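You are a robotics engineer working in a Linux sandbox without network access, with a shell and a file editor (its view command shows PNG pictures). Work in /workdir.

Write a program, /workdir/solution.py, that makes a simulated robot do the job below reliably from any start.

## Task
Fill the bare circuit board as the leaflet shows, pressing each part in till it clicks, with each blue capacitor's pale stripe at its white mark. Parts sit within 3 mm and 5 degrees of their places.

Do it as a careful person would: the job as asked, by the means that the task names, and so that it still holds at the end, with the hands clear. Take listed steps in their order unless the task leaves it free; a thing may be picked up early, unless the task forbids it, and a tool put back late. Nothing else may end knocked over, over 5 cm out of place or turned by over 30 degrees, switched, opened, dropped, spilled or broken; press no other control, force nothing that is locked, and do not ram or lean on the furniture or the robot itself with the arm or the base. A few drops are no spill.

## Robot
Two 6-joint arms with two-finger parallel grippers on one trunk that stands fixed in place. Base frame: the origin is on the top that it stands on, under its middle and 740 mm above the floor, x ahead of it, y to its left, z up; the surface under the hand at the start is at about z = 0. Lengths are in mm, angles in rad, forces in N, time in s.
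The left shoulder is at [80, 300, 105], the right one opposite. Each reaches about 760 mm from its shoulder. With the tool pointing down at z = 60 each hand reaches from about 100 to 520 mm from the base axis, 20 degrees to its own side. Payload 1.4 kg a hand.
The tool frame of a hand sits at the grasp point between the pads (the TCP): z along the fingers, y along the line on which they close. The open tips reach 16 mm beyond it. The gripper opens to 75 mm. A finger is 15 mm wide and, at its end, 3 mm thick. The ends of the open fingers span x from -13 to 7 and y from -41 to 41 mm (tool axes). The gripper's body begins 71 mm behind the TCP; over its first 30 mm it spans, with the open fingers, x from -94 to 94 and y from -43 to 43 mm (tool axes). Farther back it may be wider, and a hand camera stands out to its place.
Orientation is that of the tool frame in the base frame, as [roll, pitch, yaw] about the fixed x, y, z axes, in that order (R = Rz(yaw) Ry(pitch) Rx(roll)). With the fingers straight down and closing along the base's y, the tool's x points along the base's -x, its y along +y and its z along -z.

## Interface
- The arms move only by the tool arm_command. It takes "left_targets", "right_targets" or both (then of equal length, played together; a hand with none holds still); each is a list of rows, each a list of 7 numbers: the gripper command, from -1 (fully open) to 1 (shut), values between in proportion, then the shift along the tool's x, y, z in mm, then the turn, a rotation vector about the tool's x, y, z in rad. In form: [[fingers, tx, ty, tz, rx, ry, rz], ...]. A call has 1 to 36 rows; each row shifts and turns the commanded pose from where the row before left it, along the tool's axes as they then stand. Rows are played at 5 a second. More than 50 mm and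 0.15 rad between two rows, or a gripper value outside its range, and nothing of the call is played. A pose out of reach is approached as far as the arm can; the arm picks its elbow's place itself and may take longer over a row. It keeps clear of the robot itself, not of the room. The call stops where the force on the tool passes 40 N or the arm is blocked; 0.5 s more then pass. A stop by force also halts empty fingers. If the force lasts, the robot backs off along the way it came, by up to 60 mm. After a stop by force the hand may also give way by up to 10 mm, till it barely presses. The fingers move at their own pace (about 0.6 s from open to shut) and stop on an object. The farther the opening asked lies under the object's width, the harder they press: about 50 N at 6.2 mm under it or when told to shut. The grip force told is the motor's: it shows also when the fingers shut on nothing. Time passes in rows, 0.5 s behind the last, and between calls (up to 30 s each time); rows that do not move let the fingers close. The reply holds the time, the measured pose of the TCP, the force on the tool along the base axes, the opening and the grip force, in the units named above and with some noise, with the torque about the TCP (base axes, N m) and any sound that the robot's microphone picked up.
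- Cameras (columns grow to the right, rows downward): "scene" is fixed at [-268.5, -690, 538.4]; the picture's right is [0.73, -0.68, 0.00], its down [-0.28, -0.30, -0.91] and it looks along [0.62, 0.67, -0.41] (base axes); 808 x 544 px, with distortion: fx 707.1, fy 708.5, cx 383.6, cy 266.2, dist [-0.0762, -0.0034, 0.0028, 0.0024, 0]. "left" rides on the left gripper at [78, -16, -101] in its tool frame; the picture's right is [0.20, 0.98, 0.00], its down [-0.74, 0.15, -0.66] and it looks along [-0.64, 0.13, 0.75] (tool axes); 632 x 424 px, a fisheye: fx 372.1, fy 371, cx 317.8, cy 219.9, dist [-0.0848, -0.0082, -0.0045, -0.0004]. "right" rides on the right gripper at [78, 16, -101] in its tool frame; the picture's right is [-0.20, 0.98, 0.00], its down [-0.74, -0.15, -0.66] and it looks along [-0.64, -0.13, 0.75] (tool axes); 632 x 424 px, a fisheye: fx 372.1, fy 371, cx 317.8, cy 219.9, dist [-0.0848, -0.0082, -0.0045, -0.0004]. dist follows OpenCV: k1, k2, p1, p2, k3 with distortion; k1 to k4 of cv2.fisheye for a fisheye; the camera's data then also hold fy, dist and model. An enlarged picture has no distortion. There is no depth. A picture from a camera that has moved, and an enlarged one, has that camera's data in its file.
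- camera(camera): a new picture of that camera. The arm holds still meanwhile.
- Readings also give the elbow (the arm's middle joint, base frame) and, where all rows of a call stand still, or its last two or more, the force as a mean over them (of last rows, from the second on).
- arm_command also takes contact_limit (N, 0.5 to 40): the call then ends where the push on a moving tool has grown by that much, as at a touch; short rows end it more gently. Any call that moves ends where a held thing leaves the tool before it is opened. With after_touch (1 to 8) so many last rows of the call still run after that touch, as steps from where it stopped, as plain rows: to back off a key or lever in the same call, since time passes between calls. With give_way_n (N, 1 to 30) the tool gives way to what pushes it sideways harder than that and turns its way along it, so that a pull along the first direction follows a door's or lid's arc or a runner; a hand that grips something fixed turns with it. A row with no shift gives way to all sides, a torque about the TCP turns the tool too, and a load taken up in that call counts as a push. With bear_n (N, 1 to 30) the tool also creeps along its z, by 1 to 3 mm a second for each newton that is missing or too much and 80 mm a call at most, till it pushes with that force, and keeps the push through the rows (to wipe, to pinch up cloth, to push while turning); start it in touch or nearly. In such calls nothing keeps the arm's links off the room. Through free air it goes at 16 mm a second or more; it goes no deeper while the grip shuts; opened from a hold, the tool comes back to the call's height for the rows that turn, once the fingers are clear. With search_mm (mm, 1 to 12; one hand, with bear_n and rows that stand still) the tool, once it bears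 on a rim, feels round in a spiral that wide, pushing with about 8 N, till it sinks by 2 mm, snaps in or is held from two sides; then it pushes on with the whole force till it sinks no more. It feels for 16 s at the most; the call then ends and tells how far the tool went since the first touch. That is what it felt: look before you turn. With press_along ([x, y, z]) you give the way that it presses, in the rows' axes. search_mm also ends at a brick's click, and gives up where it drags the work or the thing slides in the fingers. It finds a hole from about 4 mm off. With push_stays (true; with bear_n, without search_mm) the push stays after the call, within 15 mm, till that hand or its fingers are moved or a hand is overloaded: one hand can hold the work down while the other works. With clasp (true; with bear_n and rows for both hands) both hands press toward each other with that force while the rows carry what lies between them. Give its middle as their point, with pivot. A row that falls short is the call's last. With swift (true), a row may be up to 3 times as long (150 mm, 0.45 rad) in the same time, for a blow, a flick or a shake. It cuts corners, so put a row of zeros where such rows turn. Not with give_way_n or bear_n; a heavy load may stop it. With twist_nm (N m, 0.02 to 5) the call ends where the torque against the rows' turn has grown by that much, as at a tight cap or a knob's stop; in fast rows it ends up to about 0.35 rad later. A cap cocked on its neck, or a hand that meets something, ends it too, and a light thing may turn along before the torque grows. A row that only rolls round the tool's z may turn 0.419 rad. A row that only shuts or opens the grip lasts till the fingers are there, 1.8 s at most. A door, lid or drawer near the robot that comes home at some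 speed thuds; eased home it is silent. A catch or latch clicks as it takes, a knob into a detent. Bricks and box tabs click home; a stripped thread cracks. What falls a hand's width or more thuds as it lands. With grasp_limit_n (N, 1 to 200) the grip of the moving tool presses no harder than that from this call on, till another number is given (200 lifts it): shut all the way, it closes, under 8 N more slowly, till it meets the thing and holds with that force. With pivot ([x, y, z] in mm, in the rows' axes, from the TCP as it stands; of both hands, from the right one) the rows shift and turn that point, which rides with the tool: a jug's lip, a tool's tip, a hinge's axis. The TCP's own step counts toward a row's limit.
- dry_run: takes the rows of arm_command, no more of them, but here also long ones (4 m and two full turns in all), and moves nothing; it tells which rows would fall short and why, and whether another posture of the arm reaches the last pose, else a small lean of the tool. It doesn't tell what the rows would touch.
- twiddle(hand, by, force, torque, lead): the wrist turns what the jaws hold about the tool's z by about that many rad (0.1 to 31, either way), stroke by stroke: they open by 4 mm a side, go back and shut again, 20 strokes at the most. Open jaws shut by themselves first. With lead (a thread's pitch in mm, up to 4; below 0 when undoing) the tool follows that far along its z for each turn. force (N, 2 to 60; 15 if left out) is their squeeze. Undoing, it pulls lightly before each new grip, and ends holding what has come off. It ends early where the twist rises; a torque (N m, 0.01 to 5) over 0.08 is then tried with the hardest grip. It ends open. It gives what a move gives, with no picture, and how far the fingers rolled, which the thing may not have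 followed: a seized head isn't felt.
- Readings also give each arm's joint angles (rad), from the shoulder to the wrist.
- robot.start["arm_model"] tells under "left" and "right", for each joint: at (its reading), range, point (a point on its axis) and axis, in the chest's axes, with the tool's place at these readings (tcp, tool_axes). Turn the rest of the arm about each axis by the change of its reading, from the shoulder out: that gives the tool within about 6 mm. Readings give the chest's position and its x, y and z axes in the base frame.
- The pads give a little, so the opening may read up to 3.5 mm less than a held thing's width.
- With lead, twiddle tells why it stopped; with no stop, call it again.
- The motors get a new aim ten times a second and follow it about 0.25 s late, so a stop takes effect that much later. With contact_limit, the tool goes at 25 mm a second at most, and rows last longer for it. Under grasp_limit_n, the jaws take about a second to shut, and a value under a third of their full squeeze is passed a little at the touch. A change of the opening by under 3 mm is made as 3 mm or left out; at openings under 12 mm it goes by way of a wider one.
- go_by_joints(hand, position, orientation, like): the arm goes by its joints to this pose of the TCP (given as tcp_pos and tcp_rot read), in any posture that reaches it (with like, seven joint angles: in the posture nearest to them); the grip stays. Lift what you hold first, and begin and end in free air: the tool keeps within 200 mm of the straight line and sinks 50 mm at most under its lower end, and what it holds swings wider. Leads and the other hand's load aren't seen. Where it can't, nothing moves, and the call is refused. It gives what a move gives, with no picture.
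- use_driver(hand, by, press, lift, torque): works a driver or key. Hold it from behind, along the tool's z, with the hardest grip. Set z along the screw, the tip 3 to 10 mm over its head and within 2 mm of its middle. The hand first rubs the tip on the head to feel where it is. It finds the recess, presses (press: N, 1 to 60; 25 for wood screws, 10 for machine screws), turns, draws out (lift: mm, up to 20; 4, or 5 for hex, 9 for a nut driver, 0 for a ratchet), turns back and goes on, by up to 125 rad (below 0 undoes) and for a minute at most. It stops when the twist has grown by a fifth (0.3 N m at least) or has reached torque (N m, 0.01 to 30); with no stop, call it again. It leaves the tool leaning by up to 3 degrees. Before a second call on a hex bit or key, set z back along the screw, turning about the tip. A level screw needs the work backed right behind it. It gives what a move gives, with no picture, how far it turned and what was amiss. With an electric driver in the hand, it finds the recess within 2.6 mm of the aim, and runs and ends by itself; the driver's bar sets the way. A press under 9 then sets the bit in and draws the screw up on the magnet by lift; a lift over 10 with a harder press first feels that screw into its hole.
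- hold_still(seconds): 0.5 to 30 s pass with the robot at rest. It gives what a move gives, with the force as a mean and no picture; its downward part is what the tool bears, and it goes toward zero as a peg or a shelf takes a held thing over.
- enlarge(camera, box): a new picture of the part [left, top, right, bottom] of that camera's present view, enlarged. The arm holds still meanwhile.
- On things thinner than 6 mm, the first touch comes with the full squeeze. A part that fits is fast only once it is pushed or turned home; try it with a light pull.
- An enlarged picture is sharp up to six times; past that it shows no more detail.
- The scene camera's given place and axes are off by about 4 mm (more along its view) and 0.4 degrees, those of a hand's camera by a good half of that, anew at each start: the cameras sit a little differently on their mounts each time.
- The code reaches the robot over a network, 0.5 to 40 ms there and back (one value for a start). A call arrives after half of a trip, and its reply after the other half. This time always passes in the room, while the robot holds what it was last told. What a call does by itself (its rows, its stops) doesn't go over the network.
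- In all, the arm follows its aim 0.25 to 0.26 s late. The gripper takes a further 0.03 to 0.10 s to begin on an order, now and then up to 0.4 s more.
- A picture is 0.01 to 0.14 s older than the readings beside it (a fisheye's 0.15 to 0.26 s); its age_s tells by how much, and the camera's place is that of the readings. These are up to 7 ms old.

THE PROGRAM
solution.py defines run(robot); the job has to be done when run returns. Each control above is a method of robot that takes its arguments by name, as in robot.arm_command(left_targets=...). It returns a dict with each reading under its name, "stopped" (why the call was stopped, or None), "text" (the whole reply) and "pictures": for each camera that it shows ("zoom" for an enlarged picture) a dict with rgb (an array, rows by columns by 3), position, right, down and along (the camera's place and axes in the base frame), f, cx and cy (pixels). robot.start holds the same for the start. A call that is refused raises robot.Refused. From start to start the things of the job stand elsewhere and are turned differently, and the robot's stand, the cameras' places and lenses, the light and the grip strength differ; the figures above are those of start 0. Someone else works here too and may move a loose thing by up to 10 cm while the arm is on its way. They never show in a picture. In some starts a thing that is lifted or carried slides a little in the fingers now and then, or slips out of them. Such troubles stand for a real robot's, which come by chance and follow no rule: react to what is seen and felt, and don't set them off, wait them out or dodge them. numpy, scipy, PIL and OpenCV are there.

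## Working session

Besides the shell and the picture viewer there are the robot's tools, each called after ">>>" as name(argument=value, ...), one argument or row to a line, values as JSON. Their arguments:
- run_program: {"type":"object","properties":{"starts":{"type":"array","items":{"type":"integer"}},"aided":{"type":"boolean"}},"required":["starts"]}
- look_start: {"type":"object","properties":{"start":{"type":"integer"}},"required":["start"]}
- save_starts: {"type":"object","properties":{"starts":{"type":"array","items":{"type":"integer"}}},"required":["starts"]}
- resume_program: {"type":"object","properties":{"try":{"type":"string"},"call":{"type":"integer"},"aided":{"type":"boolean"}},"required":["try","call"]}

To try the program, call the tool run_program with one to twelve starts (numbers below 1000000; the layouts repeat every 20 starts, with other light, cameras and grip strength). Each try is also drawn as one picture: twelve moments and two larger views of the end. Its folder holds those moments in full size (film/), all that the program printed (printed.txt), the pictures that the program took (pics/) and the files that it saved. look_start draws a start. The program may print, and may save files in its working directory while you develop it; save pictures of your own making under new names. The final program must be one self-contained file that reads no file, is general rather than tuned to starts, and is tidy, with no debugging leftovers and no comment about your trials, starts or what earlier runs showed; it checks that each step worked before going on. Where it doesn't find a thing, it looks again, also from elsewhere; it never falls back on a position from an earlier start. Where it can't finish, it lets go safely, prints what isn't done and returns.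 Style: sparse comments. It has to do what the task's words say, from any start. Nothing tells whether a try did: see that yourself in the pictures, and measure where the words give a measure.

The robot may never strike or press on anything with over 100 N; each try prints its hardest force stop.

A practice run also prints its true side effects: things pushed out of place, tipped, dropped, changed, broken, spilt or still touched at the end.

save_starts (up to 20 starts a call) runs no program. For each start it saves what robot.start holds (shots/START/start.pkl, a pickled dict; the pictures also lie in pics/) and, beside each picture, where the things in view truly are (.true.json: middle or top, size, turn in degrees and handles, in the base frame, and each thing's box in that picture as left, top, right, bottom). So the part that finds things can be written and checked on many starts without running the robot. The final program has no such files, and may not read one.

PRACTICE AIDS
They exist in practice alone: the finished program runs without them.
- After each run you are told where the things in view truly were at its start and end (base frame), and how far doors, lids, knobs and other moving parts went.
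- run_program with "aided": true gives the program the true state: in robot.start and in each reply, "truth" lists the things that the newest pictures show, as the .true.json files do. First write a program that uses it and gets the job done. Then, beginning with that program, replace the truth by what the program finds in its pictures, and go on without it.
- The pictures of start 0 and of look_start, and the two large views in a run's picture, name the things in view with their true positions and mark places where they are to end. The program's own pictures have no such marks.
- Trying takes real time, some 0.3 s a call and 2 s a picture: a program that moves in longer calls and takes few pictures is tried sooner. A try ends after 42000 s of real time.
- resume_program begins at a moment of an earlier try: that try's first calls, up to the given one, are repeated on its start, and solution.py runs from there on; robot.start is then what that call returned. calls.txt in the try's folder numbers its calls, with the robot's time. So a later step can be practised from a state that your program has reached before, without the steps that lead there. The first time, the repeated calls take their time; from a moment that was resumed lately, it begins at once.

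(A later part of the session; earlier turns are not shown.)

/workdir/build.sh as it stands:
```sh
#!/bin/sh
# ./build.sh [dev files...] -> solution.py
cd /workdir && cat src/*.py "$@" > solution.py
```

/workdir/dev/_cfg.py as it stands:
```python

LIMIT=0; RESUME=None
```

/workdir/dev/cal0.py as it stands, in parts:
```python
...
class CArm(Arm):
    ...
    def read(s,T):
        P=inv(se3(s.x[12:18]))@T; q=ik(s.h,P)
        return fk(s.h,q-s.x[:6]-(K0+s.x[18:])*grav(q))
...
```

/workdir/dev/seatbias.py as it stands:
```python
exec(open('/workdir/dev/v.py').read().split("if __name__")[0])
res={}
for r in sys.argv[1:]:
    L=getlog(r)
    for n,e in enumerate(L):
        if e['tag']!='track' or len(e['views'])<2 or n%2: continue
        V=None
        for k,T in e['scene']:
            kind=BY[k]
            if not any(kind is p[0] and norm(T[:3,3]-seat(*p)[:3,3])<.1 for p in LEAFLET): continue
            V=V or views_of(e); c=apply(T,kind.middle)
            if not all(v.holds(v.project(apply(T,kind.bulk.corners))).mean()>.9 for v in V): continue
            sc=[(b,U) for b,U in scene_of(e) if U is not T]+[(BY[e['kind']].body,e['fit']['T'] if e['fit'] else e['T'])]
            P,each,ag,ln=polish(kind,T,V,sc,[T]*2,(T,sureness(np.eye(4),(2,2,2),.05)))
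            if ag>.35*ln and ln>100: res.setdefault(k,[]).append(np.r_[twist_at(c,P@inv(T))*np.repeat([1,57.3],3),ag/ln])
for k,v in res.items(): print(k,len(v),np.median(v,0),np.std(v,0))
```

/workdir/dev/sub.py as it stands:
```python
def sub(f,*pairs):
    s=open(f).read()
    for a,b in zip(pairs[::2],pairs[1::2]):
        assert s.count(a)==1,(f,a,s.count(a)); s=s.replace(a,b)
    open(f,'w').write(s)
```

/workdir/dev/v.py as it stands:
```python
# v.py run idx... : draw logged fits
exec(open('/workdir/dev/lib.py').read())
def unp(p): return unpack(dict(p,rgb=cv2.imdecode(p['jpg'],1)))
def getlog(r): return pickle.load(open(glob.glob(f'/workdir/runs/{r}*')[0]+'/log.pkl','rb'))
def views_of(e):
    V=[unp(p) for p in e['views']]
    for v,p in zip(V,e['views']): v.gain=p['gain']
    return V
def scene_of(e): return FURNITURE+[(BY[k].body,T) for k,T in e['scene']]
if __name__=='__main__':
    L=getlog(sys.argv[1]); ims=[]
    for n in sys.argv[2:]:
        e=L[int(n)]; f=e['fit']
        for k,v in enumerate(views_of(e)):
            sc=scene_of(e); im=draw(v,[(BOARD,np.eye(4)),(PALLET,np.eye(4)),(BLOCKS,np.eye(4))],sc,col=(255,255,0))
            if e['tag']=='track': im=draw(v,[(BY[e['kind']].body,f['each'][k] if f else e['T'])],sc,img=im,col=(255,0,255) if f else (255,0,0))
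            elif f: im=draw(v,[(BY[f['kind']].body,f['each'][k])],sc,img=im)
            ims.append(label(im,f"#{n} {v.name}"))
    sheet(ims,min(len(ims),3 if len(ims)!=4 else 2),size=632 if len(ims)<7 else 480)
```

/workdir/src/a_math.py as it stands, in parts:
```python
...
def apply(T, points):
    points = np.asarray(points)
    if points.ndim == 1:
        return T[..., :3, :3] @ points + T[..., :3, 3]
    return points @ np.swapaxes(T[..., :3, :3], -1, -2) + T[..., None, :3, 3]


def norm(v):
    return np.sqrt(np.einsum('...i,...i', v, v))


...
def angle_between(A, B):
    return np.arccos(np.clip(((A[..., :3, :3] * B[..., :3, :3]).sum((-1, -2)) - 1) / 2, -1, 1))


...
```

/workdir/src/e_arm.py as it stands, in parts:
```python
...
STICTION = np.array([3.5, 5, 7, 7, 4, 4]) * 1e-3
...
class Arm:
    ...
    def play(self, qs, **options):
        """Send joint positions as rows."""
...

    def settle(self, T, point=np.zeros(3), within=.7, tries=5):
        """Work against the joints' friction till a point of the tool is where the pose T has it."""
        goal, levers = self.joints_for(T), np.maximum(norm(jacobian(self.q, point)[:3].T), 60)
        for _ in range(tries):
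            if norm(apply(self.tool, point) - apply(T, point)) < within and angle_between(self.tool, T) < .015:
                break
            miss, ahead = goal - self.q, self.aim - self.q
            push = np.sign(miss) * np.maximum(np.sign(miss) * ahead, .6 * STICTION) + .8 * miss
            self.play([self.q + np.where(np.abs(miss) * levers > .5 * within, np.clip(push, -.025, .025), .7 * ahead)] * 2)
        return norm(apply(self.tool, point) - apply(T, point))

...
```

```bash
cd /workdir && cat dev/run.py dev/mk.sh && timeout 500 python dev/seatbias.py 026_start25 | tail -30
```

```text
import sys,pickle,time,io,os,traceback,re
SEEN=set(); MOVES=[]; TRUTH=[]
LOG=[]; CALLS=[0]; T00=[0]
def pack(v): return dict(new=1,jpg=cv2.imencode('.png',v.rgb)[1],T=v.T,focus=v.focus,middle=v.middle,bend=v.bend,sureness=v.sureness,name=v.name,gain=v.gain,riding=[T for b,T in v.riding],standing=[T for b,T in v.standing])
def shared():
    S={'ROOM':ROOM,'RAILS':RAILS}
    for k in KINDS: S['k'+k.name]=k
    for i,p in enumerate(LEAFLET): S[f'p{i}']=p
    return S
def dump_job(job):
    S={id(v):k for k,v in shared().items()}; S[id(job.robot)]='robot'
    class P(pickle.Pickler):
        def persistent_id(s,o): return S.get(id(o)) or (('cls',o.__name__) if isinstance(o,type) and globals().get(o.__name__) is o and o.__name__!='Rotation' else None)
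    f=io.BytesIO(); P(f).dump(job); return f.getvalue()
def load_job(data,robot):
    S=dict(shared(),robot=robot)
    class U(pickle.Unpickler):
        def persistent_load(s,k): return globals()[k[1]] if isinstance(k,tuple) else S[k]
    return U(io.BytesIO(data)).load()
class Counted:
    def __init__(s,r): s.r=r; s.start=r.start; s.Refused=r.Refused; s.t=0
    def __getattr__(s,n):
        def f(**k):
            CALLS[0]+=1; o=getattr(s.r,n)(**k); s.t=o.get('time_s',s.t); TRUTH[:]=o.get('truth') or TRUTH
            if n=='arm_command':
                h='left' if 'left_targets' in k else 'right'
                odd=[l for l in o['text'].split('\n') if not l.startswith(('time_s','left_','right_','chest'))and l.strip()]
                odd=[l for l in odd if re.sub(r'[-\d.]+','',l) not in SEEN or 'heard' in l or 'short' in l]; SEEN.update(re.sub(r'[-\d.]+','',l) for l in odd)
                if odd or o['stopped']: say('   !',h,o['stopped'],odd)
            return o
        return f
def truth_of(T,kind):
    b=[t for t in TRUTH if t['name']=='bare board']; c=[t for t in TRUTH if kind.name.split()[-1] in t['name'] and 'centre' in t]
    if not b or not c: return ''
    B=np.array(b[0]['centre'])*(1,1,0); t=min(c,key=lambda t:norm(np.array(t['centre'])-B-T[:3,3]))
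    return 'T(%.1f %.1f %.1f) tilt %s'%(*(np.array(t['centre'])-B),t.get('tilt'))
def say(*a): OUT.write(' '.join(str(x) for x in (CALLS[0],)+a)+'\n'); OUT.flush()
def wrap(cls,name,before=None,after=None):
    f=getattr(cls,name)
    def g(self,*a,**k):
        if before: before(self,*a,**k)
        o=f(self,*a,**k)
        if after: after(o,self,*a,**k)
        return o
    setattr(cls,name,g)
def instrument():
    def tracked(fit,job,part,T,views,spread,held=False):
        LOG.append(dict(tag='track',call=CALLS[0],kind=part.kind.name,T=T,spread=spread,views=[pack(v) for v in views],fit=fit and dict(vars(fit),kind=None),scene=[(p.kind.name,p.T) for p in job.loose+job.seated if p is not part]))
        c=apply(T,part.kind.middle)
        if fit: say('   fit',f'#{len(LOG)-1} e{fit.edges:.2f} c{fit.colour:.2f}',*[twist_at(c,e@inv(T))*np.repeat([1,57.3],3) for e in fit.each])
        else: say('   fit',f'#{len(LOG)-1} NONE')
    wrap(Hands,'track',after=tracked)
    def inspected(o,job,point,kinds,radius,without=None):
        fit,views=o; LOG.append(dict(tag='inspect',call=CALLS[0],point=point,kinds=[k.name for k in kinds],fit=fit and dict(vars(fit),kind=fit.kind.name),views=[pack(v) for v in views],scene=[(p.kind.name,p.T) for p in job.loose+job.seated]))
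        say(' inspect',f'#{len(LOG)-1}',point,fit and f'{fit.kind.name} q{fit.quality:.2f} lead{fit.lead:.0f} n{len(views)}')
    wrap(Cell,'inspect',after=inspected)
    def gauged(fit,job,arm,part,goal,fixes):
        m=Misfit(part.kind,fit.T,goal); miss=apply(fit.T,feet(part.kind))-apply(m.goal,feet(part.kind))
        say('  peck' if sys._getframe(2).f_code.co_name!='press' else '  probe',' '.join(str(x) for x in miss),log6(fit.T@inv(m.goal))[3:]*57.3,'IN'*int(m.entered),len(fixes),truth_of(fit.T,part.kind))
    wrap(Hands,'gauge',after=gauged)
    def planned(o,job,parts,places,ease=0):
        leg,p=o; say('plan',parts[0].kind.name,ease,leg and f"{leg.giver.name[0]}{leg.taker.name[0] if leg.taker else ''}{'' if leg.place else '>put'} {leg.cost:.1f}",f'{time.process_time()-T00[0]:.0f}s')
    wrap(Planner,'plan',lambda *a,**k:T00.__setitem__(0,time.process_time()),planned)
    for n in('pick','hand_over','put_down','insert','find','find_again','set_aside','recover'): wrap(Job,n,lambda job,*a,n=n:say(' '+n,f't={job.robot.t:.0f}'))
    N=[0]
    def sighted(view,job,arm,point=None,radius=None,unsure=False):
        if unsure:
            LOG.append(dict(tag='sight',call=CALLS[0],views=[pack(view)],fit=None,q=view.q,scene=[(p.kind.name,p.T) for p in job.loose+job.seated]))
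            c=view.eye+150*view.T[:3,2]; say('   sight',f'#{len(LOG)-1}',arm.name,twist_at(c,view.T@inv(OLD[0]))*np.repeat([1,57.3],3),twist_at(c,view.T@inv(arm.tool@arm.lens()))[:3])
    OLD=[0]; wrap(Arm,'look',None,lambda v,*a:OLD.__setitem__(0,v.T)); wrap(Cell,'sight',after=sighted)
    def moved(text,arm,qs,**k):
        MOVES.append((CALLS[0],arm.name,np.array(qs),arm.motors,arm.force,sys._getframe(2).f_code.co_name))
        if MOVES[-1][-1]=='press': say('   press',(arm.q-arm.aim)*1e3,arm.force,(arm.tool@arm.load.grip)[:3,3])
        elif np.abs(arm.q-arm.aim).max()>.035: say('   OFF',arm.name,(arm.q-arm.aim)*1e3)
    wrap(Arm,'play',after=moved)
    wrap(Arm,'settle',lambda arm,T,point=np.zeros(3),**k:N.__setitem__(0,(CALLS[0],norm(apply(arm.tool,point)-apply(T,point)))),lambda o,arm,*a,**k:say('   settle',f'{N[0][1]:.1f}->{o:.1f} in {CALLS[0]-N[0][0]}'))
    wrap(Arm,'set_opening',None,lambda o,arm,w,**k:say('   width',arm.name,f'{w:.1f} {arm.width:.1f}'))
    wrap(Arm,'reset_command',None,lambda o,arm:say('   reset',arm.name,arm.adrift,(arm.q-arm.aim)*1e3))
    wrap(Job,'step',lambda job,places:CK.__setitem__(CALLS[0],dump_job(job)))
    rec=Job.recover
    def recover(job):
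        if sys.exc_info()[0] and not issubclass(sys.exc_info()[0],Setback): say('SETBACK',traceback.format_exc())
        rec(job)
    Job.recover=recover
    NS=[0]
    def told(s,*a):
        say('SETBACK',*a); Exception.__init__(s,*a); NS[0]+=1
        if NS[0]>24: raise KeyboardInterrupt
    Setback.__init__=told
CK={}
import builtins
def print(*a):
    if str(a[0]).startswith('Not done'): say(*a)
def run(robot):
    global OUT
    np.set_printoptions(precision=1,suppress=True,linewidth=200); cv2.setNumThreads(1)
    OUT=open('trace.txt','w'); instrument(); robot=Counted(robot); job=None
    try:
        if RESUME:
            CALLS[0]=RESUME[1]; job=load_job(pickle.load(open(f'/workdir/runs/{RESUME[0]}/ck.pkl','rb'))[RESUME[1]],robot)
        else:
            job=Job(robot)
        if LIMIT:
            step=Job.step; n0=len(job.seated)
            def limited(self,places):
                if len(self.seated)>=n0+LIMIT: raise KeyboardInterrupt
                step(self,places)
            Job.step=limited
        job.work(); job.finish()
    except KeyboardInterrupt: pass
    except Exception: say(traceback.format_exc()); builtins.print(traceback.format_exc()[-600:])
    finally:
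        if job: CK[CALLS[0]]=dump_job(job)
        pickle.dump(CK,open('ck.pkl','wb')); pickle.dump(LOG,open('log.pkl','wb')); pickle.dump(MOVES,open('moves.pkl','wb'))
    builtins.print(len(job.seated),'seated',CALLS[0],'calls',round(time.process_time()),'s cpu')
#!/bin/bash
# mk.sh LIMIT [try call]
cd /workdir
if [ -n "$2" ]; then R="('$2',$3)"; else R=None; fi
printf "\nLIMIT=$1; RESUME=$R\n" > dev/_cfg.py
./build.sh dev/run.py dev/_cfg.py $EXTRA
white header 4 [ 0.02 -0.02  0.03 -0.05 -0.   -0.26  0.8 ] [0.03 0.03 0.05 0.03 0.06 0.06 0.03]
film capacitor 15 [ 0.03  0.11  0.04 -1.01 -0.58 -0.03  0.57] [0.14 0.25 0.11 0.54 1.02 0.55 0.1 ]
resistor 2 [ 0.14  0.01 -0.38 -2.07 -0.13 -0.47  0.51] [0.01 0.04 0.01 0.08 0.01 0.24 0.01]
red header 12 [ 0.35 -0.86  1.15 -1.08 -0.93 -0.17  0.86] [0.17 0.35 0.41 0.47 0.62 0.07 0.04]
rectifier 15 [-0.1  -0.01 -0.07 -0.2   0.13  0.31  0.67] [0.03 0.11 0.13 0.11 0.18 0.05 0.03]
choke 10 [-0.06  0.17  0.24  0.44  1.76 -0.09  0.52] [0.08 0.03 0.13 0.43 0.7  0.1  0.04]
relay 13 [-0.01 -0.13  0.22  0.17 -0.79 -0.12  0.61] [0.09 0.06 0.05 0.3  0.39 0.16 0.02]
capacitor 19 [ 0.   -0.03  0.02 -0.05  0.3  -0.17  0.69] [0.15 0.11 0.09 0.26 0.4  0.19 0.03]
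```

```bash
cd /workdir && python - <<'E'
exec(open('dev/sub.py').read())
sub('src/e_arm.py',
"""    def settle(self, T, point=np.zeros(3), within=.7, tries=5):""","""    def settle(self, T, point=np.zeros(3), within=.7):""",
"""        for _ in range(tries):
            if norm(apply(self.tool, point) - apply(T, point)) < within and angle_between(self.tool, T) < .015:
                break
            miss, ahead = goal - self.q, self.aim - self.q
            push = np.sign(miss) * np.maximum(np.sign(miss) * ahead, .6 * STICTION) + .8 * miss
            self.play([self.q + np.where(np.abs(miss) * levers > .5 * within, np.clip(push, -.025, .025), .7 * ahead)] * 2)
""","""        for leeway in (1, 1, 1.2, 1.5, 1.8, 2.2, 2.6, 3):
            if norm(apply(self.tool, point) - apply(T, point)) < within * leeway and angle_between(self.tool, T) < .015 * leeway:
                break
            miss, ahead = goal - self.q, self.aim - self.q
            push = np.sign(miss) * np.maximum(np.sign(miss) * ahead, .6 * STICTION) + .8 * miss
            self.play([self.q + np.where(np.abs(miss) * levers > .5 * within * leeway, np.clip(push, -.025, .025), .7 * ahead)] * 2)
""")
E
grep -n "settle(" src/*.py; dev/mk.sh 0; python -c "import solution"; cat dev/sum.py | head -40
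```

```text
src/e_arm.py:299:    def settle(self, T, point=np.zeros(3), within=.7):
src/i_hands.py:91:            miss = arm.settle(goal @ shift(z=-back), 10 * UP)
src/i_hands.py:164:        arm.settle(shift(z=5) @ T, within=1.5)
# sum.py run : one line per step, compact
import sys,re,glob
for d in sorted(glob.glob(f'/workdir/runs/{sys.argv[1]}*')):
    out=[];line='';pk=0
    for l in open(d+'/trace.txt'):
        w=l.split()
        if len(w)<2: continue
        if w[1]=='plan':
            name=' '.join(w[2:-4]) if w[-2]!='None' else ' '.join(w[2:-3]); 
            if not line: line=f'{w[0]} {name}:'
            if w[-2]=='None': line+=' NOPLAN'
        elif w[1] in('pick','hand_over','put_down','insert','find','find_again','set_aside'): line+=' '+w[1][:4]+('2' if w[1]=='find_again' else ''); pk=0
        elif w[1]=='peck': line+='.'
        elif w[1]=='probe': line+='p'+re.findall(r'([-\d.]+) *\]',l)[0]
        elif w[1]=='press': pk+=1; 
        elif w[1]=='SETBACK': line+=f' [{w[0]} {" ".join(w[2:])[:70]}]'
        elif 'heard' in l and 'snap' not in l: line+=f' <{w[0]} {l[l.index("heard"):].strip()[:30]}>'
        elif 'snap' in l: out.append(line+f' snap{pk+1}'); line=''
        elif w[1] in('Not','Traceback'): line+=' '+l.strip()[:60]
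    print(d.split('/')[-1]); print('\n'.join('  '+o for o in out+[line] if o and (len(sys.argv)<3 or '[' in o or 'NOPLAN' in o or '<' in o or 'find' in o or o.count('.')>8)))
```

>>> run_program(
  starts=[46,47,29],
  aided=true,
)

```text
start 46: the program ran to its end; ended at 1932 s after 991 calls; force stops 0; side effects: none; picture: runs/029_start46/film.png
truly, at the start (base frame, mm): cartridge fuse middle [468.0, -18.0, 20.0], turned -68.0 degrees; white header middle [446.0, 118.0, 20.0], turned 22.0 degrees; red header middle [318.0, -200.0, 20.0], turned 17.0 degrees; film capacitor middle [296.0, 255.0, 21.0], turned -18.0 degrees; film capacitor middle [382.0, -168.0, 21.0], turned 136.0 degrees; power relay middle [407.0, 182.0, 28.0], turned -84.0 degrees; cement resistor middle [150.0, -77.0, 7.0], turned 157.0 degrees; cement resistor middle [194.0, -29.0, 20.0], turned 97.0 degrees; finned rectifier middle [225.0, 110.0, 23.0], turned -103.0 degrees; ring choke middle [453.0, -268.0, 24.0], turned -113.0 degrees; electrolytic capacitor middle [380.0, 280.0, 31.0], turned 140.0 degrees; electrolytic capacitor middle [486.0, 173.0, 31.0], turned -21.0 degrees; electrolytic capacitor middle [439.0, -169.0, 30.0], turned -74.0 degrees; electrolytic capacitor middle [410.0, -251.0, 31.0], turned 2.0 degrees; bare board middle [353.0, 30.0, 38.0], turned -90.0 degrees; board kit pallet middle [443.0, 30.0, 20.0], turned -90.0 degrees
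truly, at the end (base frame, mm): cartridge fuse middle [307.0, 18.0, 42.0], turned -90.0 degrees; white header middle [307.0, 108.0, 37.0], turned 90.0 degrees; red header middle [307.0, -54.0, 37.0], turned -90.0 degrees; film capacitor middle [349.0, 12.0, 41.0], turned 90.0 degrees; film capacitor middle [349.0, 52.0, 41.0], turned 90.0 degrees; power relay middle [349.0, 98.0, 41.0], turned -90.0 degrees; cement resistor middle [307.0, 80.0, 43.0], turned 90.0 degrees; cement resistor middle [307.0, 56.0, 43.0], turned -90.0 degrees; finned rectifier middle [308.0, -26.0, 47.0], turned -89.0 degrees; ring choke middle [349.0, -34.0, 49.0], turned -90.0 degrees; electrolytic capacitor middle [394.0, 9.0, 56.0], turned -90.0 degrees; electrolytic capacitor middle [394.0, -33.0, 56.0], turned -90.0 degrees; electrolytic capacitor middle [394.0, 51.0, 57.0], turned -90.0 degrees; electrolytic capacitor middle [394.0, 93.0, 56.0], turned -90.0 degrees; bare board middle [353.0, 30.0, 38.0], turned -90.0 degrees; leaflet middle [614.0, 30.0, 148.0], turned -90.0 degrees
14 seated 991 calls 239 s cpu

start 47: the program ran to its end; ended at 2037 s after 1017 calls; force stops 0; side effects: none; picture: runs/029_start47/film.png
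truly, at the start (base frame, mm): cartridge fuse middle [267.0, -18.0, 20.0], turned 171.0 degrees; white header middle [348.0, -179.0, 20.0], turned 78.0 degrees; red header middle [239.0, -223.0, 20.0], turned -14.0 degrees; film capacitor middle [393.0, 182.0, 21.0], turned 165.0 degrees; film capacitor middle [374.0, -333.0, 12.0], turned 93.0 degrees; power relay middle [524.0, 4.0, 28.0], turned -109.0 degrees; cement resistor middle [329.0, 155.0, 20.0], turned 149.0 degrees; cement resistor middle [250.0, 80.0, 20.0], turned 130.0 degrees; finned rectifier middle [427.0, -177.0, 23.0], turned -80.0 degrees; ring choke middle [501.0, -53.0, 25.0], turned 4.0 degrees; electrolytic capacitor middle [483.0, 250.0, 31.0], turned 66.0 degrees; electrolytic capacitor middle [533.0, 106.0, 31.0], turned -5.0 degrees; electrolytic capacitor middle [527.0, -148.0, 31.0], turned 16.0 degrees; electrolytic capacitor middle [517.0, -220.0, 31.0], turned -79.0 degrees; bare board middle [403.0, -20.0, 38.0], turned -90.0 degrees; board kit pallet middle [493.0, -20.0, 20.0], turned -90.0 degrees
truly, at the end (base frame, mm): cartridge fuse middle [357.0, -32.0, 42.0], turned -90.0 degrees; white header middle [357.0, 58.0, 37.0], turned 90.0 degrees; red header middle [357.0, -104.0, 37.0], turned 90.0 degrees; film capacitor middle [399.0, -37.0, 41.0], turned 90.0 degrees; film capacitor middle [399.0, 3.0, 41.0], turned 90.0 degrees; power relay middle [399.0, 48.0, 41.0], turned -90.0 degrees; cement resistor middle [357.0, 6.0, 43.0], turned -90.0 degrees; cement resistor middle [357.0, 30.0, 43.0], turned -90.0 degrees; finned rectifier middle [358.0, -76.0, 47.0], turned -90.0 degrees; ring choke middle [399.0, -84.0, 49.0], turned 90.0 degrees; electrolytic capacitor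 middle [444.0, -83.0, 56.0], turned -90.0 degrees; electrolytic capacitor middle [443.0, -41.0, 56.0], turned -90.0 degrees; electrolytic capacitor middle [443.0, 44.0, 56.0], turned -90.0 degrees; electrolytic capacitor middle [443.0, 2.0, 56.0], turned -90.0 degrees; bare board middle [403.0, -20.0, 38.0], turned -90.0 degrees; board kit pallet middle [493.0, -20.0, 20.0], turned -90.0 degrees
14 seated 1017 calls 221 s cpu

start 29: the program ran to its end; ended at 2378 s after 1221 calls; force stops 0; side effects: none; picture: runs/029_start29/film.png
truly, at the start (base frame, mm): white header middle [337.0, 301.0, 20.0], turned 99.0 degrees; red header middle [270.0, -197.0, 20.0], turned -89.0 degrees; film capacitor middle [433.0, 275.0, 21.0], turned -136.0 degrees; film capacitor middle [443.0, -260.0, 21.0], turned 121.0 degrees; power relay middle [437.0, 359.0, 16.0], turned -87.0 degrees; cement resistor middle [246.0, 218.0, 20.0], turned 150.0 degrees; cement resistor middle [227.0, 123.0, 20.0], turned -13.0 degrees; finned rectifier middle [354.0, -220.0, 23.0], turned -68.0 degrees; electrolytic capacitor middle [527.0, 300.0, 31.0], turned -1.0 degrees; electrolytic capacitor middle [445.0, 229.0, 31.0], turned 147.0 degrees; electrolytic capacitor middle [506.0, -87.0, 30.0], turned 96.0 degrees; electrolytic capacitor middle [599.0, -344.0, 16.0], turned 129.0 degrees; bare board middle [403.0, 30.0, 38.0], turned -90.0 degrees; board kit pallet middle [493.0, 30.0, 20.0], turned -90.0 degrees; leaflet middle [664.0, 30.0, 148.0], turned -90.0 degrees
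truly, at the end (base frame, mm): cartridge fuse middle [357.0, 18.0, 42.0], turned 90.0 degrees; white header middle [357.0, 108.0, 37.0], turned 90.0 degrees; red header middle [357.0, -54.0, 37.0], turned -90.0 degrees; film capacitor middle [399.0, 12.0, 41.0], turned -90.0 degrees; film capacitor middle [399.0, 52.0, 41.0], turned -90.0 degrees; power relay middle [399.0, 98.0, 41.0], turned -90.0 degrees; cement resistor middle [357.0, 80.0, 43.0], turned -90.0 degrees; cement resistor middle [357.0, 56.0, 43.0], turned -90.0 degrees; finned rectifier middle [358.0, -26.0, 47.0], turned -91.0 degrees; ring choke middle [399.0, -34.0, 49.0], turned 90.0 degrees; electrolytic capacitor middle [443.0, 9.0, 56.0], turned -90.0 degrees; electrolytic capacitor middle [444.0, -33.0, 56.0], turned -90.0 degrees; electrolytic capacitor middle [443.0, 93.0, 56.0], turned -90.0 degrees; electrolytic capacitor middle [443.0, 51.0, 56.0], turned -90.0 degrees; bare board middle [403.0, 30.0, 38.0], turned -90.0 degrees; board kit pallet middle [493.0, 30.0, 20.0], turned -90.0 degrees
14 seated 1221 calls 357 s cpu
```

```bash
cd /workdir && cp -r src /workdir/dev/src_029 && python dev/sum.py 029
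```

```text
029_start29
  184 fuse: pick inse.. snap3
  212 red header: pick put_ pick hand inse.. snap4
  274 white header: pick hand inse..... snap4
  332 film capacitor: pick hand [341 the left arm stopped: stopped in row 20 (left hand): the held thing le] find2 pick hand inse..p4.2 snap5
   [416 the right arm could not reach] pick hand inse [452 the right arm could not reach]....p3.6 snap4
   [477 the right arm could not reach] pick hand inse..p4.1 snap5
  528 resistor: pick hand inse..p4.3 snap4
  577 resistor: pick put_ pick hand inse..p3.9 snap4
  647 rectifier: pick [650 the rectifier is not where it was] find2 pick hand inse [689 the right arm could not reach]..... snap4
   [715 the right arm could not reach] pick hand inse........ snap4
  785 capacitor: pick hand inse......p8.1...... [860 the capacitor did not go into its place] inse....p6.6..p6.9.p6.5.p6.5.p6.5... [932 the capacitor did not go into its place] inse............ [979 the capacitor did not go into its place] set_ put_ pick inse.. snap4
  1022 capacitor: pick hand inse... snap4
  1077 capacitor: pick hand [1095 the capacitor has shifted in the fingers] hand inse..p4.5 snap4
  1136 capacitor: pick [1151 the right hand did not get hold of the capacitor] find2 pick hand inse...p4. snap4
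029_start46
  171 fuse: pick [174 the fuse is not where it was] find2 pick inse.. snap4
  234 red header: pick hand inse.. snap4
  282 white header: pick put_ pick hand inse.. snap4
  349 film capacitor: pick hand inse.. snap4
  403 film capacitor: pick hand inse..p4.3 snap4
  450 relay: pick inse..p4.2 snap4
  481 resistor: pick [492 the right arm could not reach] find2 pick hand inse.. snap3
  553 resistor: pick hand inse..p4.5 snap3
   [597 the right arm has no free way] pick hand inse.... snap4
  647 choke: pick hand inse.. snap4
  690 capacitor: pick hand inse... snap4
  747 capacitor: pick hand inse............ [818 the capacitor did not go into its place] inse.. [839 the left arm could not reach] snap4
  843 capacitor: pick hand inse.. snap4
  893 capacitor: pick hand inse...p5.4...p5.5.p5.5.p5.5.p5.5. snap19
029_start47
  191 fuse: pick inse.. snap3
  219 red header: pick hand inse.. snap3
  262 white header: pick hand inse.. snap3
  310 film capacitor: pick [312 the film capacitor is not where it was] find2 pick hand inse.... snap4
   find pick hand inse.... snap4
  564 relay: pick inse..p4.5 snap5
  600 resistor: pick hand inse..p3.4 snap3
  650 resistor: pick hand inse..p4.3 snap5
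  701 rectifier: pick hand inse.. snap4
  747 choke: pick hand inse.. snap4
  802 capacitor: pick hand inse... snap4
  856 capacitor: pick hand inse..p4.1 snap4
  906 capacitor: pick hand inse........p3.2 snap4
  969 capacitor: pick hand inse..p3.9 snap4
```

View /workdir/runs/029_start47/film.png

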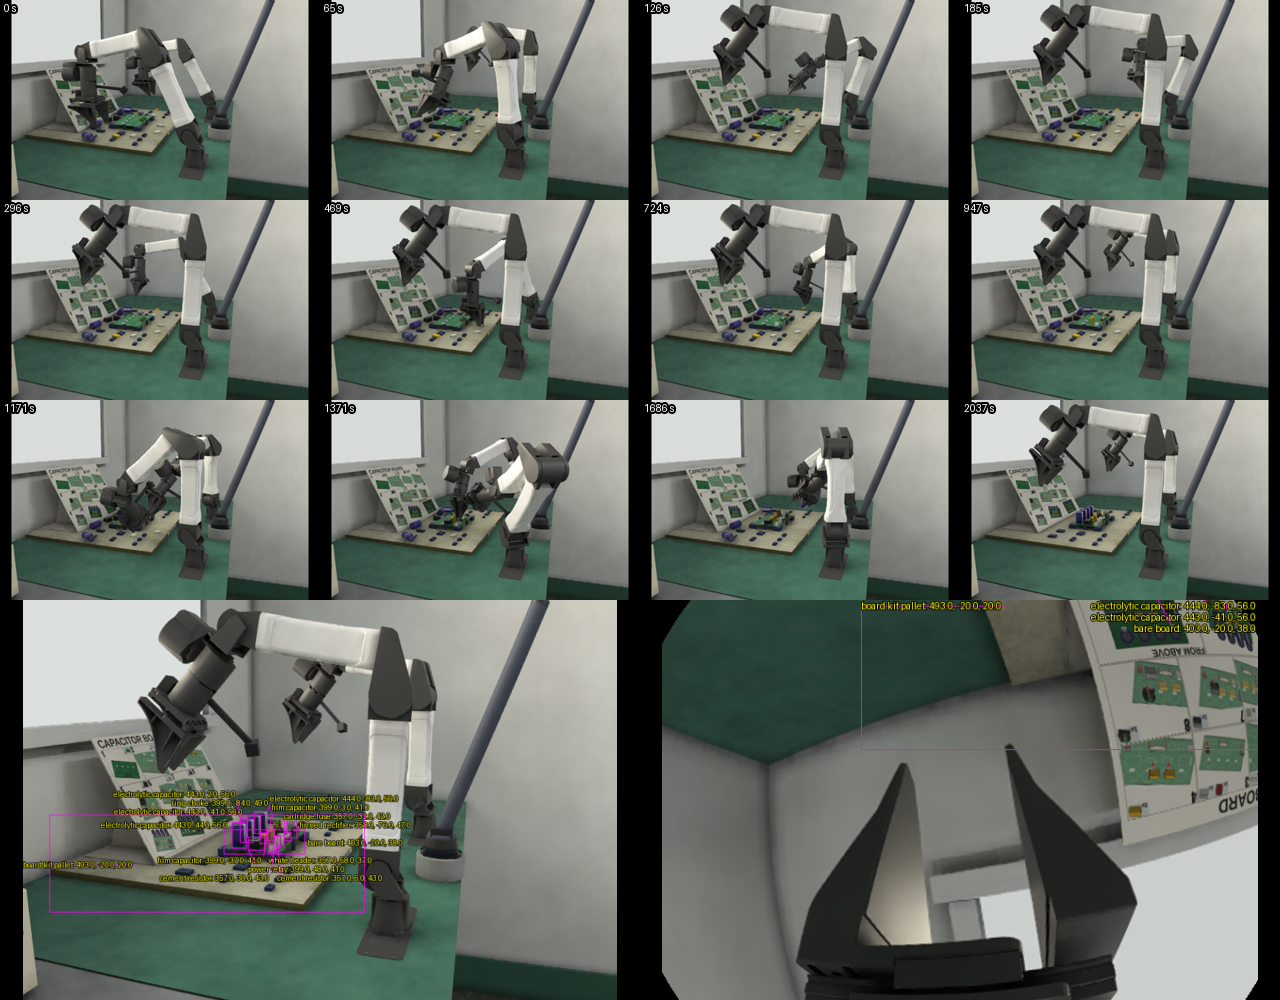

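```bash
cd /workdir && awk '$1>=800 && $1<=1022' runs/029_start29/trace.txt | grep -E "peck|probe|SETBACK|insert|snap|sight" | cut -c1-170
```

```text
813  insert t=1652
817    sight #128 left [-0.  0.  0.  0.  0.  0.] [-0.  0.  0.]
818    sight #129 right [ 1.  -0.1 -0.1  0.   0.1 -0. ] [ 0.9 -0.1 -0.1]
821   peck [-1.7  3.2  7.9] [-1.7  3.2  7.8] [0.5 0.4 0.3]  2 T(36.0 69.0 61.0) tilt 1
824   peck [-3.1  0.6  7.1] [-3.1  0.6  7.1] [-0.1 -0.4 -0.2]  2 T(37.0 67.0 61.0) tilt 1
827   peck [ 2.9 -0.   8.1] [2.9 0.  8.1] [ 0.1 -0.1  0.2]  2 T(39.0 66.0 61.0) tilt 0
830   peck [-0.8  0.7  7.2] [-0.8  0.7  7.2] [ 0.  -0.  -0.1]  2 T(37.0 67.0 61.0) tilt 0
833   peck [ 0.6 -0.8  8. ] [ 0.6 -0.8  8. ] [-0.   0.2 -0. ]  2 T(38.0 65.0 61.0) tilt 0
836   peck [0.5 0.2 7.6] [0.5 0.2 7.6] [ 0. -0.  0.]  2 T(38.0 66.0 61.0) tilt 0
840   probe [1.3 0.4 8.1] [1.3 0.4 8.2] [ 0.  -0.2 -0. ]  2 T(38.0 66.0 61.0) tilt 0
844   peck [ 1.5 -0.1  7.7] [ 1.5 -0.1  7.8] [-0.2 -0.5  0. ]  2 T(37.0 65.0 61.0) tilt 0
847   peck [-0.4  0.9  7. ] [-0.4  0.9  7. ] [-0.1 -0.1  0.1]  2 T(37.0 67.0 61.0) tilt 0
850   peck [-0.   0.8  7.2] [-0.   0.8  7.2] [ 0.1  0.2 -0.1]  2 T(37.0 67.0 61.0) tilt 0
853   peck [ 1.1 -1.4  6.5] [ 1.1 -1.5  6.5] [ 0.1 -0.  -0.2]  2 T(37.0 65.0 61.0) tilt 0
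856   peck [-2.5  0.8  6.7] [-2.5  0.9  6.7] [-0.2  0.1  0.6]  2 T(36.0 67.0 61.0) tilt 0
859   peck [ 0.8 -0.7  7.2] [ 0.8 -0.8  7.3] [ 0.  -0.1 -0.2]  2 T(38.0 65.0 61.0) tilt 0
860 SETBACK the capacitor did not go into its place
864  insert t=1740
869    sight #144 left [-0.  0.  0.  0.  0.  0.] [-0.  0.  0.]
870    sight #145 right [ 0.7 -0.3 -0.1  0.  -0.   0. ] [ 0.6 -0.2 -0.1]
873   peck [-1.8  2.8  6.8] [-1.8  2.9  6.7] [0.5 0.4 0.3]  2 T(35.0 69.0 61.0) tilt 1
876   peck [-2.3  0.6  6.3] [-2.3  0.7  6.5] [-0.2 -0.7  0.1]  2 T(37.0 66.0 61.0) tilt 1
879   peck [2.7 0.3 7. ] [2.7 0.3 7. ] [-0.  0.  0.]  2 T(39.0 67.0 61.0) tilt 0
882   peck [-0.3  0.7  6.6] [-0.3  0.7  6.6] [0.  0.1 0.1]  2 T(36.0 66.0 61.0) tilt 0
886   probe [-2.3  1.1  6.6] [-2.3  1.1  6.6] [0.1 0.1 0.2]  2 T(36.0 66.0 61.0) tilt 0
890   peck [-2.  -0.2  6.5] [-2.  -0.2  6.5] [-0.1  0.   0.1]  2 T(38.0 66.0 61.0) tilt 0
893   peck [-0.6  0.1  6.7] [-0.6  0.1  6.6] [-0.   0.3  0.1]  2 T(38.0 66.0 61.0) tilt 0
897   probe [ 1.8 -0.1  6.9] [ 1.8 -0.1  6.9] [-0.1 -0.1 -0.1]  2 T(38.0 66.0 61.0) tilt 0
901   peck [-0.1 -0.1  6.6] [-0.1 -0.   6.5] [-0.1  0.2  0.2]  2 T(40.0 66.0 61.0) tilt 0
905   probe [-0.1  0.3  6.5] [-0.1  0.3  6.5] [-0.1 -0.   0.1]  2 T(40.0 66.0 61.0) tilt 0
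909   peck [ 0.2 -0.4  6.5] [ 0.2 -0.4  6.5] [-0.1 -0.2 -0.1]  2 T(40.0 66.0 61.0) tilt 0
913   probe [ 0.2 -0.1  6.5] [ 0.2 -0.1  6.6] [-0.1 -0.3 -0.2]  2 T(40.0 66.0 61.0) tilt 1
917   peck [ 0.  -0.2  6.5] [ 0.  -0.3  6.5] [-0.1  0.  -0.2]  2 T(39.0 66.0 61.0) tilt 0
921   probe [-0.5  0.1  6.5] [-0.5  0.1  6.5] [-0.1 -0.2 -0.2]  2 T(39.0 66.0 61.0) tilt 0
925   peck [2.5 0.4 7. ] [2.5 0.4 7. ] [ 0.  -0.   0.1]  2 T(39.0 66.0 61.0) tilt 0
928   peck [-0.8 -0.5  6.6] [-0.8 -0.4  6.6] [ 0.1 -0.3  0.1]  2 T(39.0 66.0 61.0) tilt 0
931   peck [-0.9  0.9  6.3] [-0.9  0.9  6.3] [-0.1 -0.1 -0.1]  2 T(38.0 66.0 61.0) tilt 0
932 SETBACK the capacitor did not go into its place
936  insert t=1858
941    sight #164 left [-0.  0.  0.  0.  0.  0.] [-0.  0.  0.]
942    sight #165 right [ 0.1 -0.   0.1 -0.  -0.1  0. ] [ 0.1 -0.   0.1]
945   peck [-0.2  2.4  7.3] [-0.2  2.4  7.3] [0.2 0.2 0.2]  2 T(35.0 69.0 61.0) tilt 1
948   peck [-0.7  0.4  7. ] [-0.7  0.5  7. ] [-0.1 -0.4  0.3]  2 T(35.0 67.0 61.0) tilt 0
951   peck [0.9 0.9 7.4] [0.9 0.9 7.5] [ 0.  -0.4 -0.1]  2 T(36.0 67.0 61.0) tilt 0
954   peck [-0.7 -1.5  7. ] [-0.7 -1.5  7. ] [-0.1 -0.   0. ]  2 T(35.0 65.0 61.0) tilt 0
957   peck [-4.7  0.5  7.2] [-4.7  0.5  7. ] [ 0.   0.7 -0.1]  2 T(35.0 67.0 61.0) tilt 1
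960   peck [3.7 0.2 7.1] [3.7 0.2 7.2] [-0.1 -0.3 -0.2]  2 T(39.0 67.0 61.0) tilt 0
963   peck [-3.9  1.8  6.6] [-3.9  1.8  6.7] [ 0.2 -0.2  0.1]  2 T(36.0 68.0 61.0) tilt 0
966   peck [ 5.3 -2.1  7.8] [ 5.3 -2.   7.8] [-0.4 -0.2  0.3]  2 T(40.0 66.0 61.0) tilt 0
969   peck [-3.7  1.7  6.9] [-3.7  1.7  6.9] [ 0.2  0.1 -0.2]  2 T(36.0 68.0 61.0) tilt 0
972   peck [ 2.9 -1.5  7.5] [ 2.9 -1.5  7.6] [-0.  -0.2  0. ]  2 T(37.0 65.0 61.0) tilt 0
975   peck [-1.1 -0.3  7.1] [-1.1 -0.3  7.1] [-0.2  0.1 -0.2]  2 T(34.0 66.0 61.0) tilt 0
978   peck [1.5 0.7 7.3] [1.5 0.7 7.4] [-0.  -0.2 -0. ]  2 T(37.0 68.0 61.0) tilt 0
979 SETBACK the capacitor did not go into its place
1003  insert t=1982
1007    sight #182 left [-0.2  0.4 -0.8  0.1  0.   0.1] [-0.2  0.4 -0.7]
1008    sight #183 right [-0.2 -0.3 -0.2  0.1 -0.1  0.1] [-0.1 -0.3 -0.2]
1011   peck [-0.1  2.3  5.7] [-0.1  2.5  5.6] [0.5 0.7 1.3]  2 T(41.0 65.0 61.0) tilt 1
1014   peck [0.3 0.1 5. ] [0.3 0.2 5.1] [ 0.1 -0.6  0.1] IN 2 T(41.0 63.0 61.0) tilt 0
1018    ! left None ['heard: snap']
```

```bash
cd /workdir && awk '($1>=770 && $1<=843) || $1>=915' runs/029_start46/trace.txt | grep -E "peck|probe|SETBACK|insert|snap|sight| press" | cut -c1-170
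```

```text
776  insert t=1541
780    sight #116 left [ 0.   0.4 -0.3  0.1  0.1  0. ] [ 0.   0.4 -0.3]
781    sight #117 right [-0.5  0.2 -0.3 -0.1 -0.1  0.1] [-0.4  0.2 -0.3]
784   peck [ 1.6 -0.2  7. ] [ 1.6 -0.1  6.9] [-1.   0.3  0.6]  2 T(42.0 21.0 63.0) tilt 1
787   peck [-1.2 -0.   5.7] [-1.2  0.   5.5] [-0.5  0.9  0.5]  2 T(40.0 21.0 61.0) tilt 1
790   peck [-1.3  0.   5.6] [-1.3  0.1  5.5] [-0.2  0.5  0.2]  2 T(40.0 22.0 61.0) tilt 0
793   peck [-1.2  0.   5.5] [-1.2  0.   5.5] [ 0.   0.1 -0. ]  2 T(40.0 21.0 61.0) tilt 0
796   peck [-1.1  0.1  5.4] [-1.1  0.   5.5] [ 0.2 -0.1 -0.3]  2 T(40.0 21.0 61.0) tilt 0
799   peck [0.9 0.  5.6] [0.9 0.  5.6] [ 1.3 -0.2 -0.1]  2 T(42.0 21.0 61.0) tilt 1
802   peck [1.  0.1 5.6] [1.  0.1 5.7] [ 0.5 -0.3  0.1]  2 T(42.0 21.0 61.0) tilt 0
805   peck [1.  0.1 5.6] [1.  0.1 5.7] [-0.  -0.5  0. ]  2 T(42.0 21.0 61.0) tilt 1
808   peck [1.  0.1 5.6] [1.  0.1 5.6] [0.2 0.  0.1]  2 T(42.0 21.0 61.0) tilt 0
811   peck [1.  0.1 5.5] [1.  0.1 5.6] [-0.1 -0.2  0.2]  2 T(42.0 22.0 61.0) tilt 0
814   peck [1.  0.1 5.6] [1.  0.1 5.7] [ 0.1 -0.1 -0. ]  2 T(42.0 21.0 61.0) tilt 0
817   peck [1.  0.2 5.6] [1.  0.1 5.6] [ 0.1 -0.2 -0.1]  2 T(42.0 21.0 61.0) tilt 0
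818 SETBACK the capacitor did not go into its place
823  insert t=1625
828    sight #131 left [-0.  -0.3 -0.4  0.2  0.1 -0. ] [-0.  -0.3 -0.3]
829    sight #132 right [-1.7  0.9 -0.   0.  -0.1  0.3] [-1.6  0.9  0. ]
832   peck [0.9 0.1 6.1] [0.9 0.4 6. ] [-0.8  0.6  1.5]  2 T(42.0 21.0 62.0) tilt 1
835   peck [-0.2  0.2  5.2] [-0.2  0.1  5.2] [ 0.2 -0.  -0.7] IN 2 T(41.0 21.0 61.0) tilt 0
836    press [  0.  -32.  -12.4  -8.2 -10.5   4.8] [ 0.1 -0.5  6.3] [40.8 22.2 38.1]
837    press [  0.  -49.6 -38.8  -5.5 -20.5   7.2] [-0.5  2.   9. ] [40.3 22.6 36.7]
838    press [  0.  -75.6 -50.7  -8.7 -31.9   8.8] [ 0.5  0.2 15.3] [39.8 22.7 34.8]
839 SETBACK the left arm could not reach
840    ! left None ['heard: snap']
840    press [ 0.  -1.4 -3.7  1.6 -4.6  2. ] [-1.6  1.1 -1.2] [39.8 21.  35. ]
922  insert t=1812
926    sight #147 right [ 0.3 -0.3  0.3  0.   0.   0.1] [ 0.3 -0.3  0.3]
927    sight #148 left [-0.  -0.5  0.1  0.   0.1 -0.1] [-0.  -0.4  0.1]
930   peck [-3.3  2.8  5.1] [-3.3  2.8  5. ] [ 0.3  0.7 -0.2]  2 T(38.0 -18.0 61.0) tilt 0
933   peck [2.3 0.4 5.3] [2.3 0.4 5.6] [ 0.1 -1.5  0.3]  2 T(42.0 -21.0 61.0) tilt 1
936   peck [-0.5  0.4  5.4] [-0.5  0.4  5.4] [ 0.1 -0.1  0.3]  2 T(40.0 -21.0 61.0) tilt 1
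937    press [  0.  -28.  -22.   -2.5  19.1   0.3] [-1.8 -2.1  3.7] [ 40.3 -21.8  37.7]
938    press [ -0.  -59.2 -35.5  -8.6  37.    1.7] [-0.4  1.6 10.9] [ 40.3 -21.9  37.1]
940   probe [-0.5  0.4  5.4] [-0.5  0.4  5.4] [ 0.1 -0.2  0.2]  2 T(40.0 -21.0 61.0) tilt 1
941    press [ 0.  -1.9 -3.6  1.9  3.   0. ] [1.4 1.1 1.1] [ 40.7 -20.8  39.1]
944   peck [-0.1 -1.   5.4] [-0.1 -1.   5.4] [-0.2  0.1  0.1]  2 T(40.0 -22.0 61.0) tilt 1
947   peck [1.2 0.4 5.2] [1.2 0.4 5.3] [ 0.3 -0.4 -0. ]  2 T(41.0 -21.0 61.0) tilt 1
950   peck [-0.6  0.4  5.5] [-0.6  0.4  5.5] [-0.1  0.2  0.2]  2 T(40.0 -21.0 61.0) tilt 1
951    press [  0.  -35.9 -10.7 -11.3  19.5   0.4] [1.2 1.9 6.7] [ 40.5 -21.7  38.3]
952    press [  0.  -60.5 -31.1 -15.3  36.5   0.8] [-2.  -0.1  9.8] [ 39.9 -22.7  36.9]
954   probe [-0.5  0.3  5.5] [-0.5  0.4  5.5] [-0.   0.1  0.1]  2 T(40.0 -21.0 61.0) tilt 1
955    press [ 0.  -3.2 -2.2 -0.9  4.   1. ] [3.7 2.4 3.2] [ 40.5 -21.2  39.3]
958   peck [-0.1  0.4  5.5] [-0.1  0.4  5.5] [-0.  -0.  -0.1]  2 T(40.0 -21.0 61.0) tilt 1
959    press [  0.  -29.1 -21.2  -2.6  18.3   1.4] [-1.1 -0.9  5.5] [ 40.7 -22.   37.9]
960    press [ -0.  -61.1 -31.9 -11.3  35.5   2.6] [-0.2  0.9 11.5] [ 40.7 -22.3  37.2]
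962   probe [-0.2  0.4  5.5] [-0.2  0.3  5.5] [-0.  -0.  -0.1]  2 T(40.0 -21.0 61.0) tilt 1
963    press [ 0.   2.7 -8.3  6.1  3.   0. ] [-1.  -1.6  0.4] [ 41.  -21.2  38.8]
966   peck [-0.3  0.4  5.6] [-0.3  0.4  5.6] [0.1 0.  0.2]  2 T(40.0 -21.0 61.0) tilt 1
967    press [  0.  -32.9 -14.3  -8.2  19.4   0.5] [-0.5 -0.5  5.5] [ 40.3 -22.1  37.9]
968    press [ -0.  -58.9 -34.  -12.1  37.4   0.9] [-3.2 -2.   9.4] [ 39.9 -22.6  36.8]
970   probe [-0.1  0.3  5.5] [-0.1  0.3  5.5] [ 0.1 -0.2 -0.1]  2 T(40.0 -21.0 61.0) tilt 1
971    press [ 0.   0.5 -7.6  3.4  2.9  0. ] [-1.6 -0.6 -1.1] [ 40.4 -21.4  39. ]
974   peck [-0.   0.4  5.5] [-0.   0.4  5.5] [ 0.   0.1 -0.2]  2 T(40.0 -21.0 61.0) tilt 1
975    press [  0.  -29.1 -20.9  -3.9  19.8   0.9] [-0.9 -0.7  4.4] [ 40.9 -21.7  37.9]
976    press [ -0.  -61.1 -31.9 -12.6  37.1   1.6] [ 0.9  0.6 11.6] [ 40.9 -22.2  37.2]
978   probe [-0.   0.4  5.5] [-0.   0.4  5.5] [ 0.1  0.  -0.1]  2 T(40.0 -21.0 61.0) tilt 1
979    press [ 0.  -0.4 -5.4  3.1  3.6  0. ] [1.4 1.6 1.5] [ 41.2 -21.1  39.3]
982   peck [0.2 0.4 5.2] [0.2 0.3 5.2] [ 0.2  0.1 -0.2] IN 2 T(41.0 -21.0 61.0) tilt 1
983    press [  0.  -30.5 -18.5  -6.6  19.1   2.6] [2.  1.3 6.4] [ 41.3 -21.9  37.7]
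984    press [ -0.  -58.7 -31.4 -14.9  35.8   4.5] [-1.1 -2.  11.2] [ 41.  -22.6  35.8]
985    press [ -0.  -83.1 -51.7 -18.   53.1   5.3] [-1.  -0.8 14.3] [ 40.9 -22.9  33.7]
986    ! right None ['heard: snap']
986    press [  -0.  -104.1  -73.1  -16.9   69.4    6.4] [-1.6 -1.2 18.6] [ 40.5 -23.7  30.1]
987    press [ 1.2 -7.4 -0.2 -4.   4.5  1. ] [-0.9 -0.5 -0.9] [ 40.9 -21.6  33.6]
```

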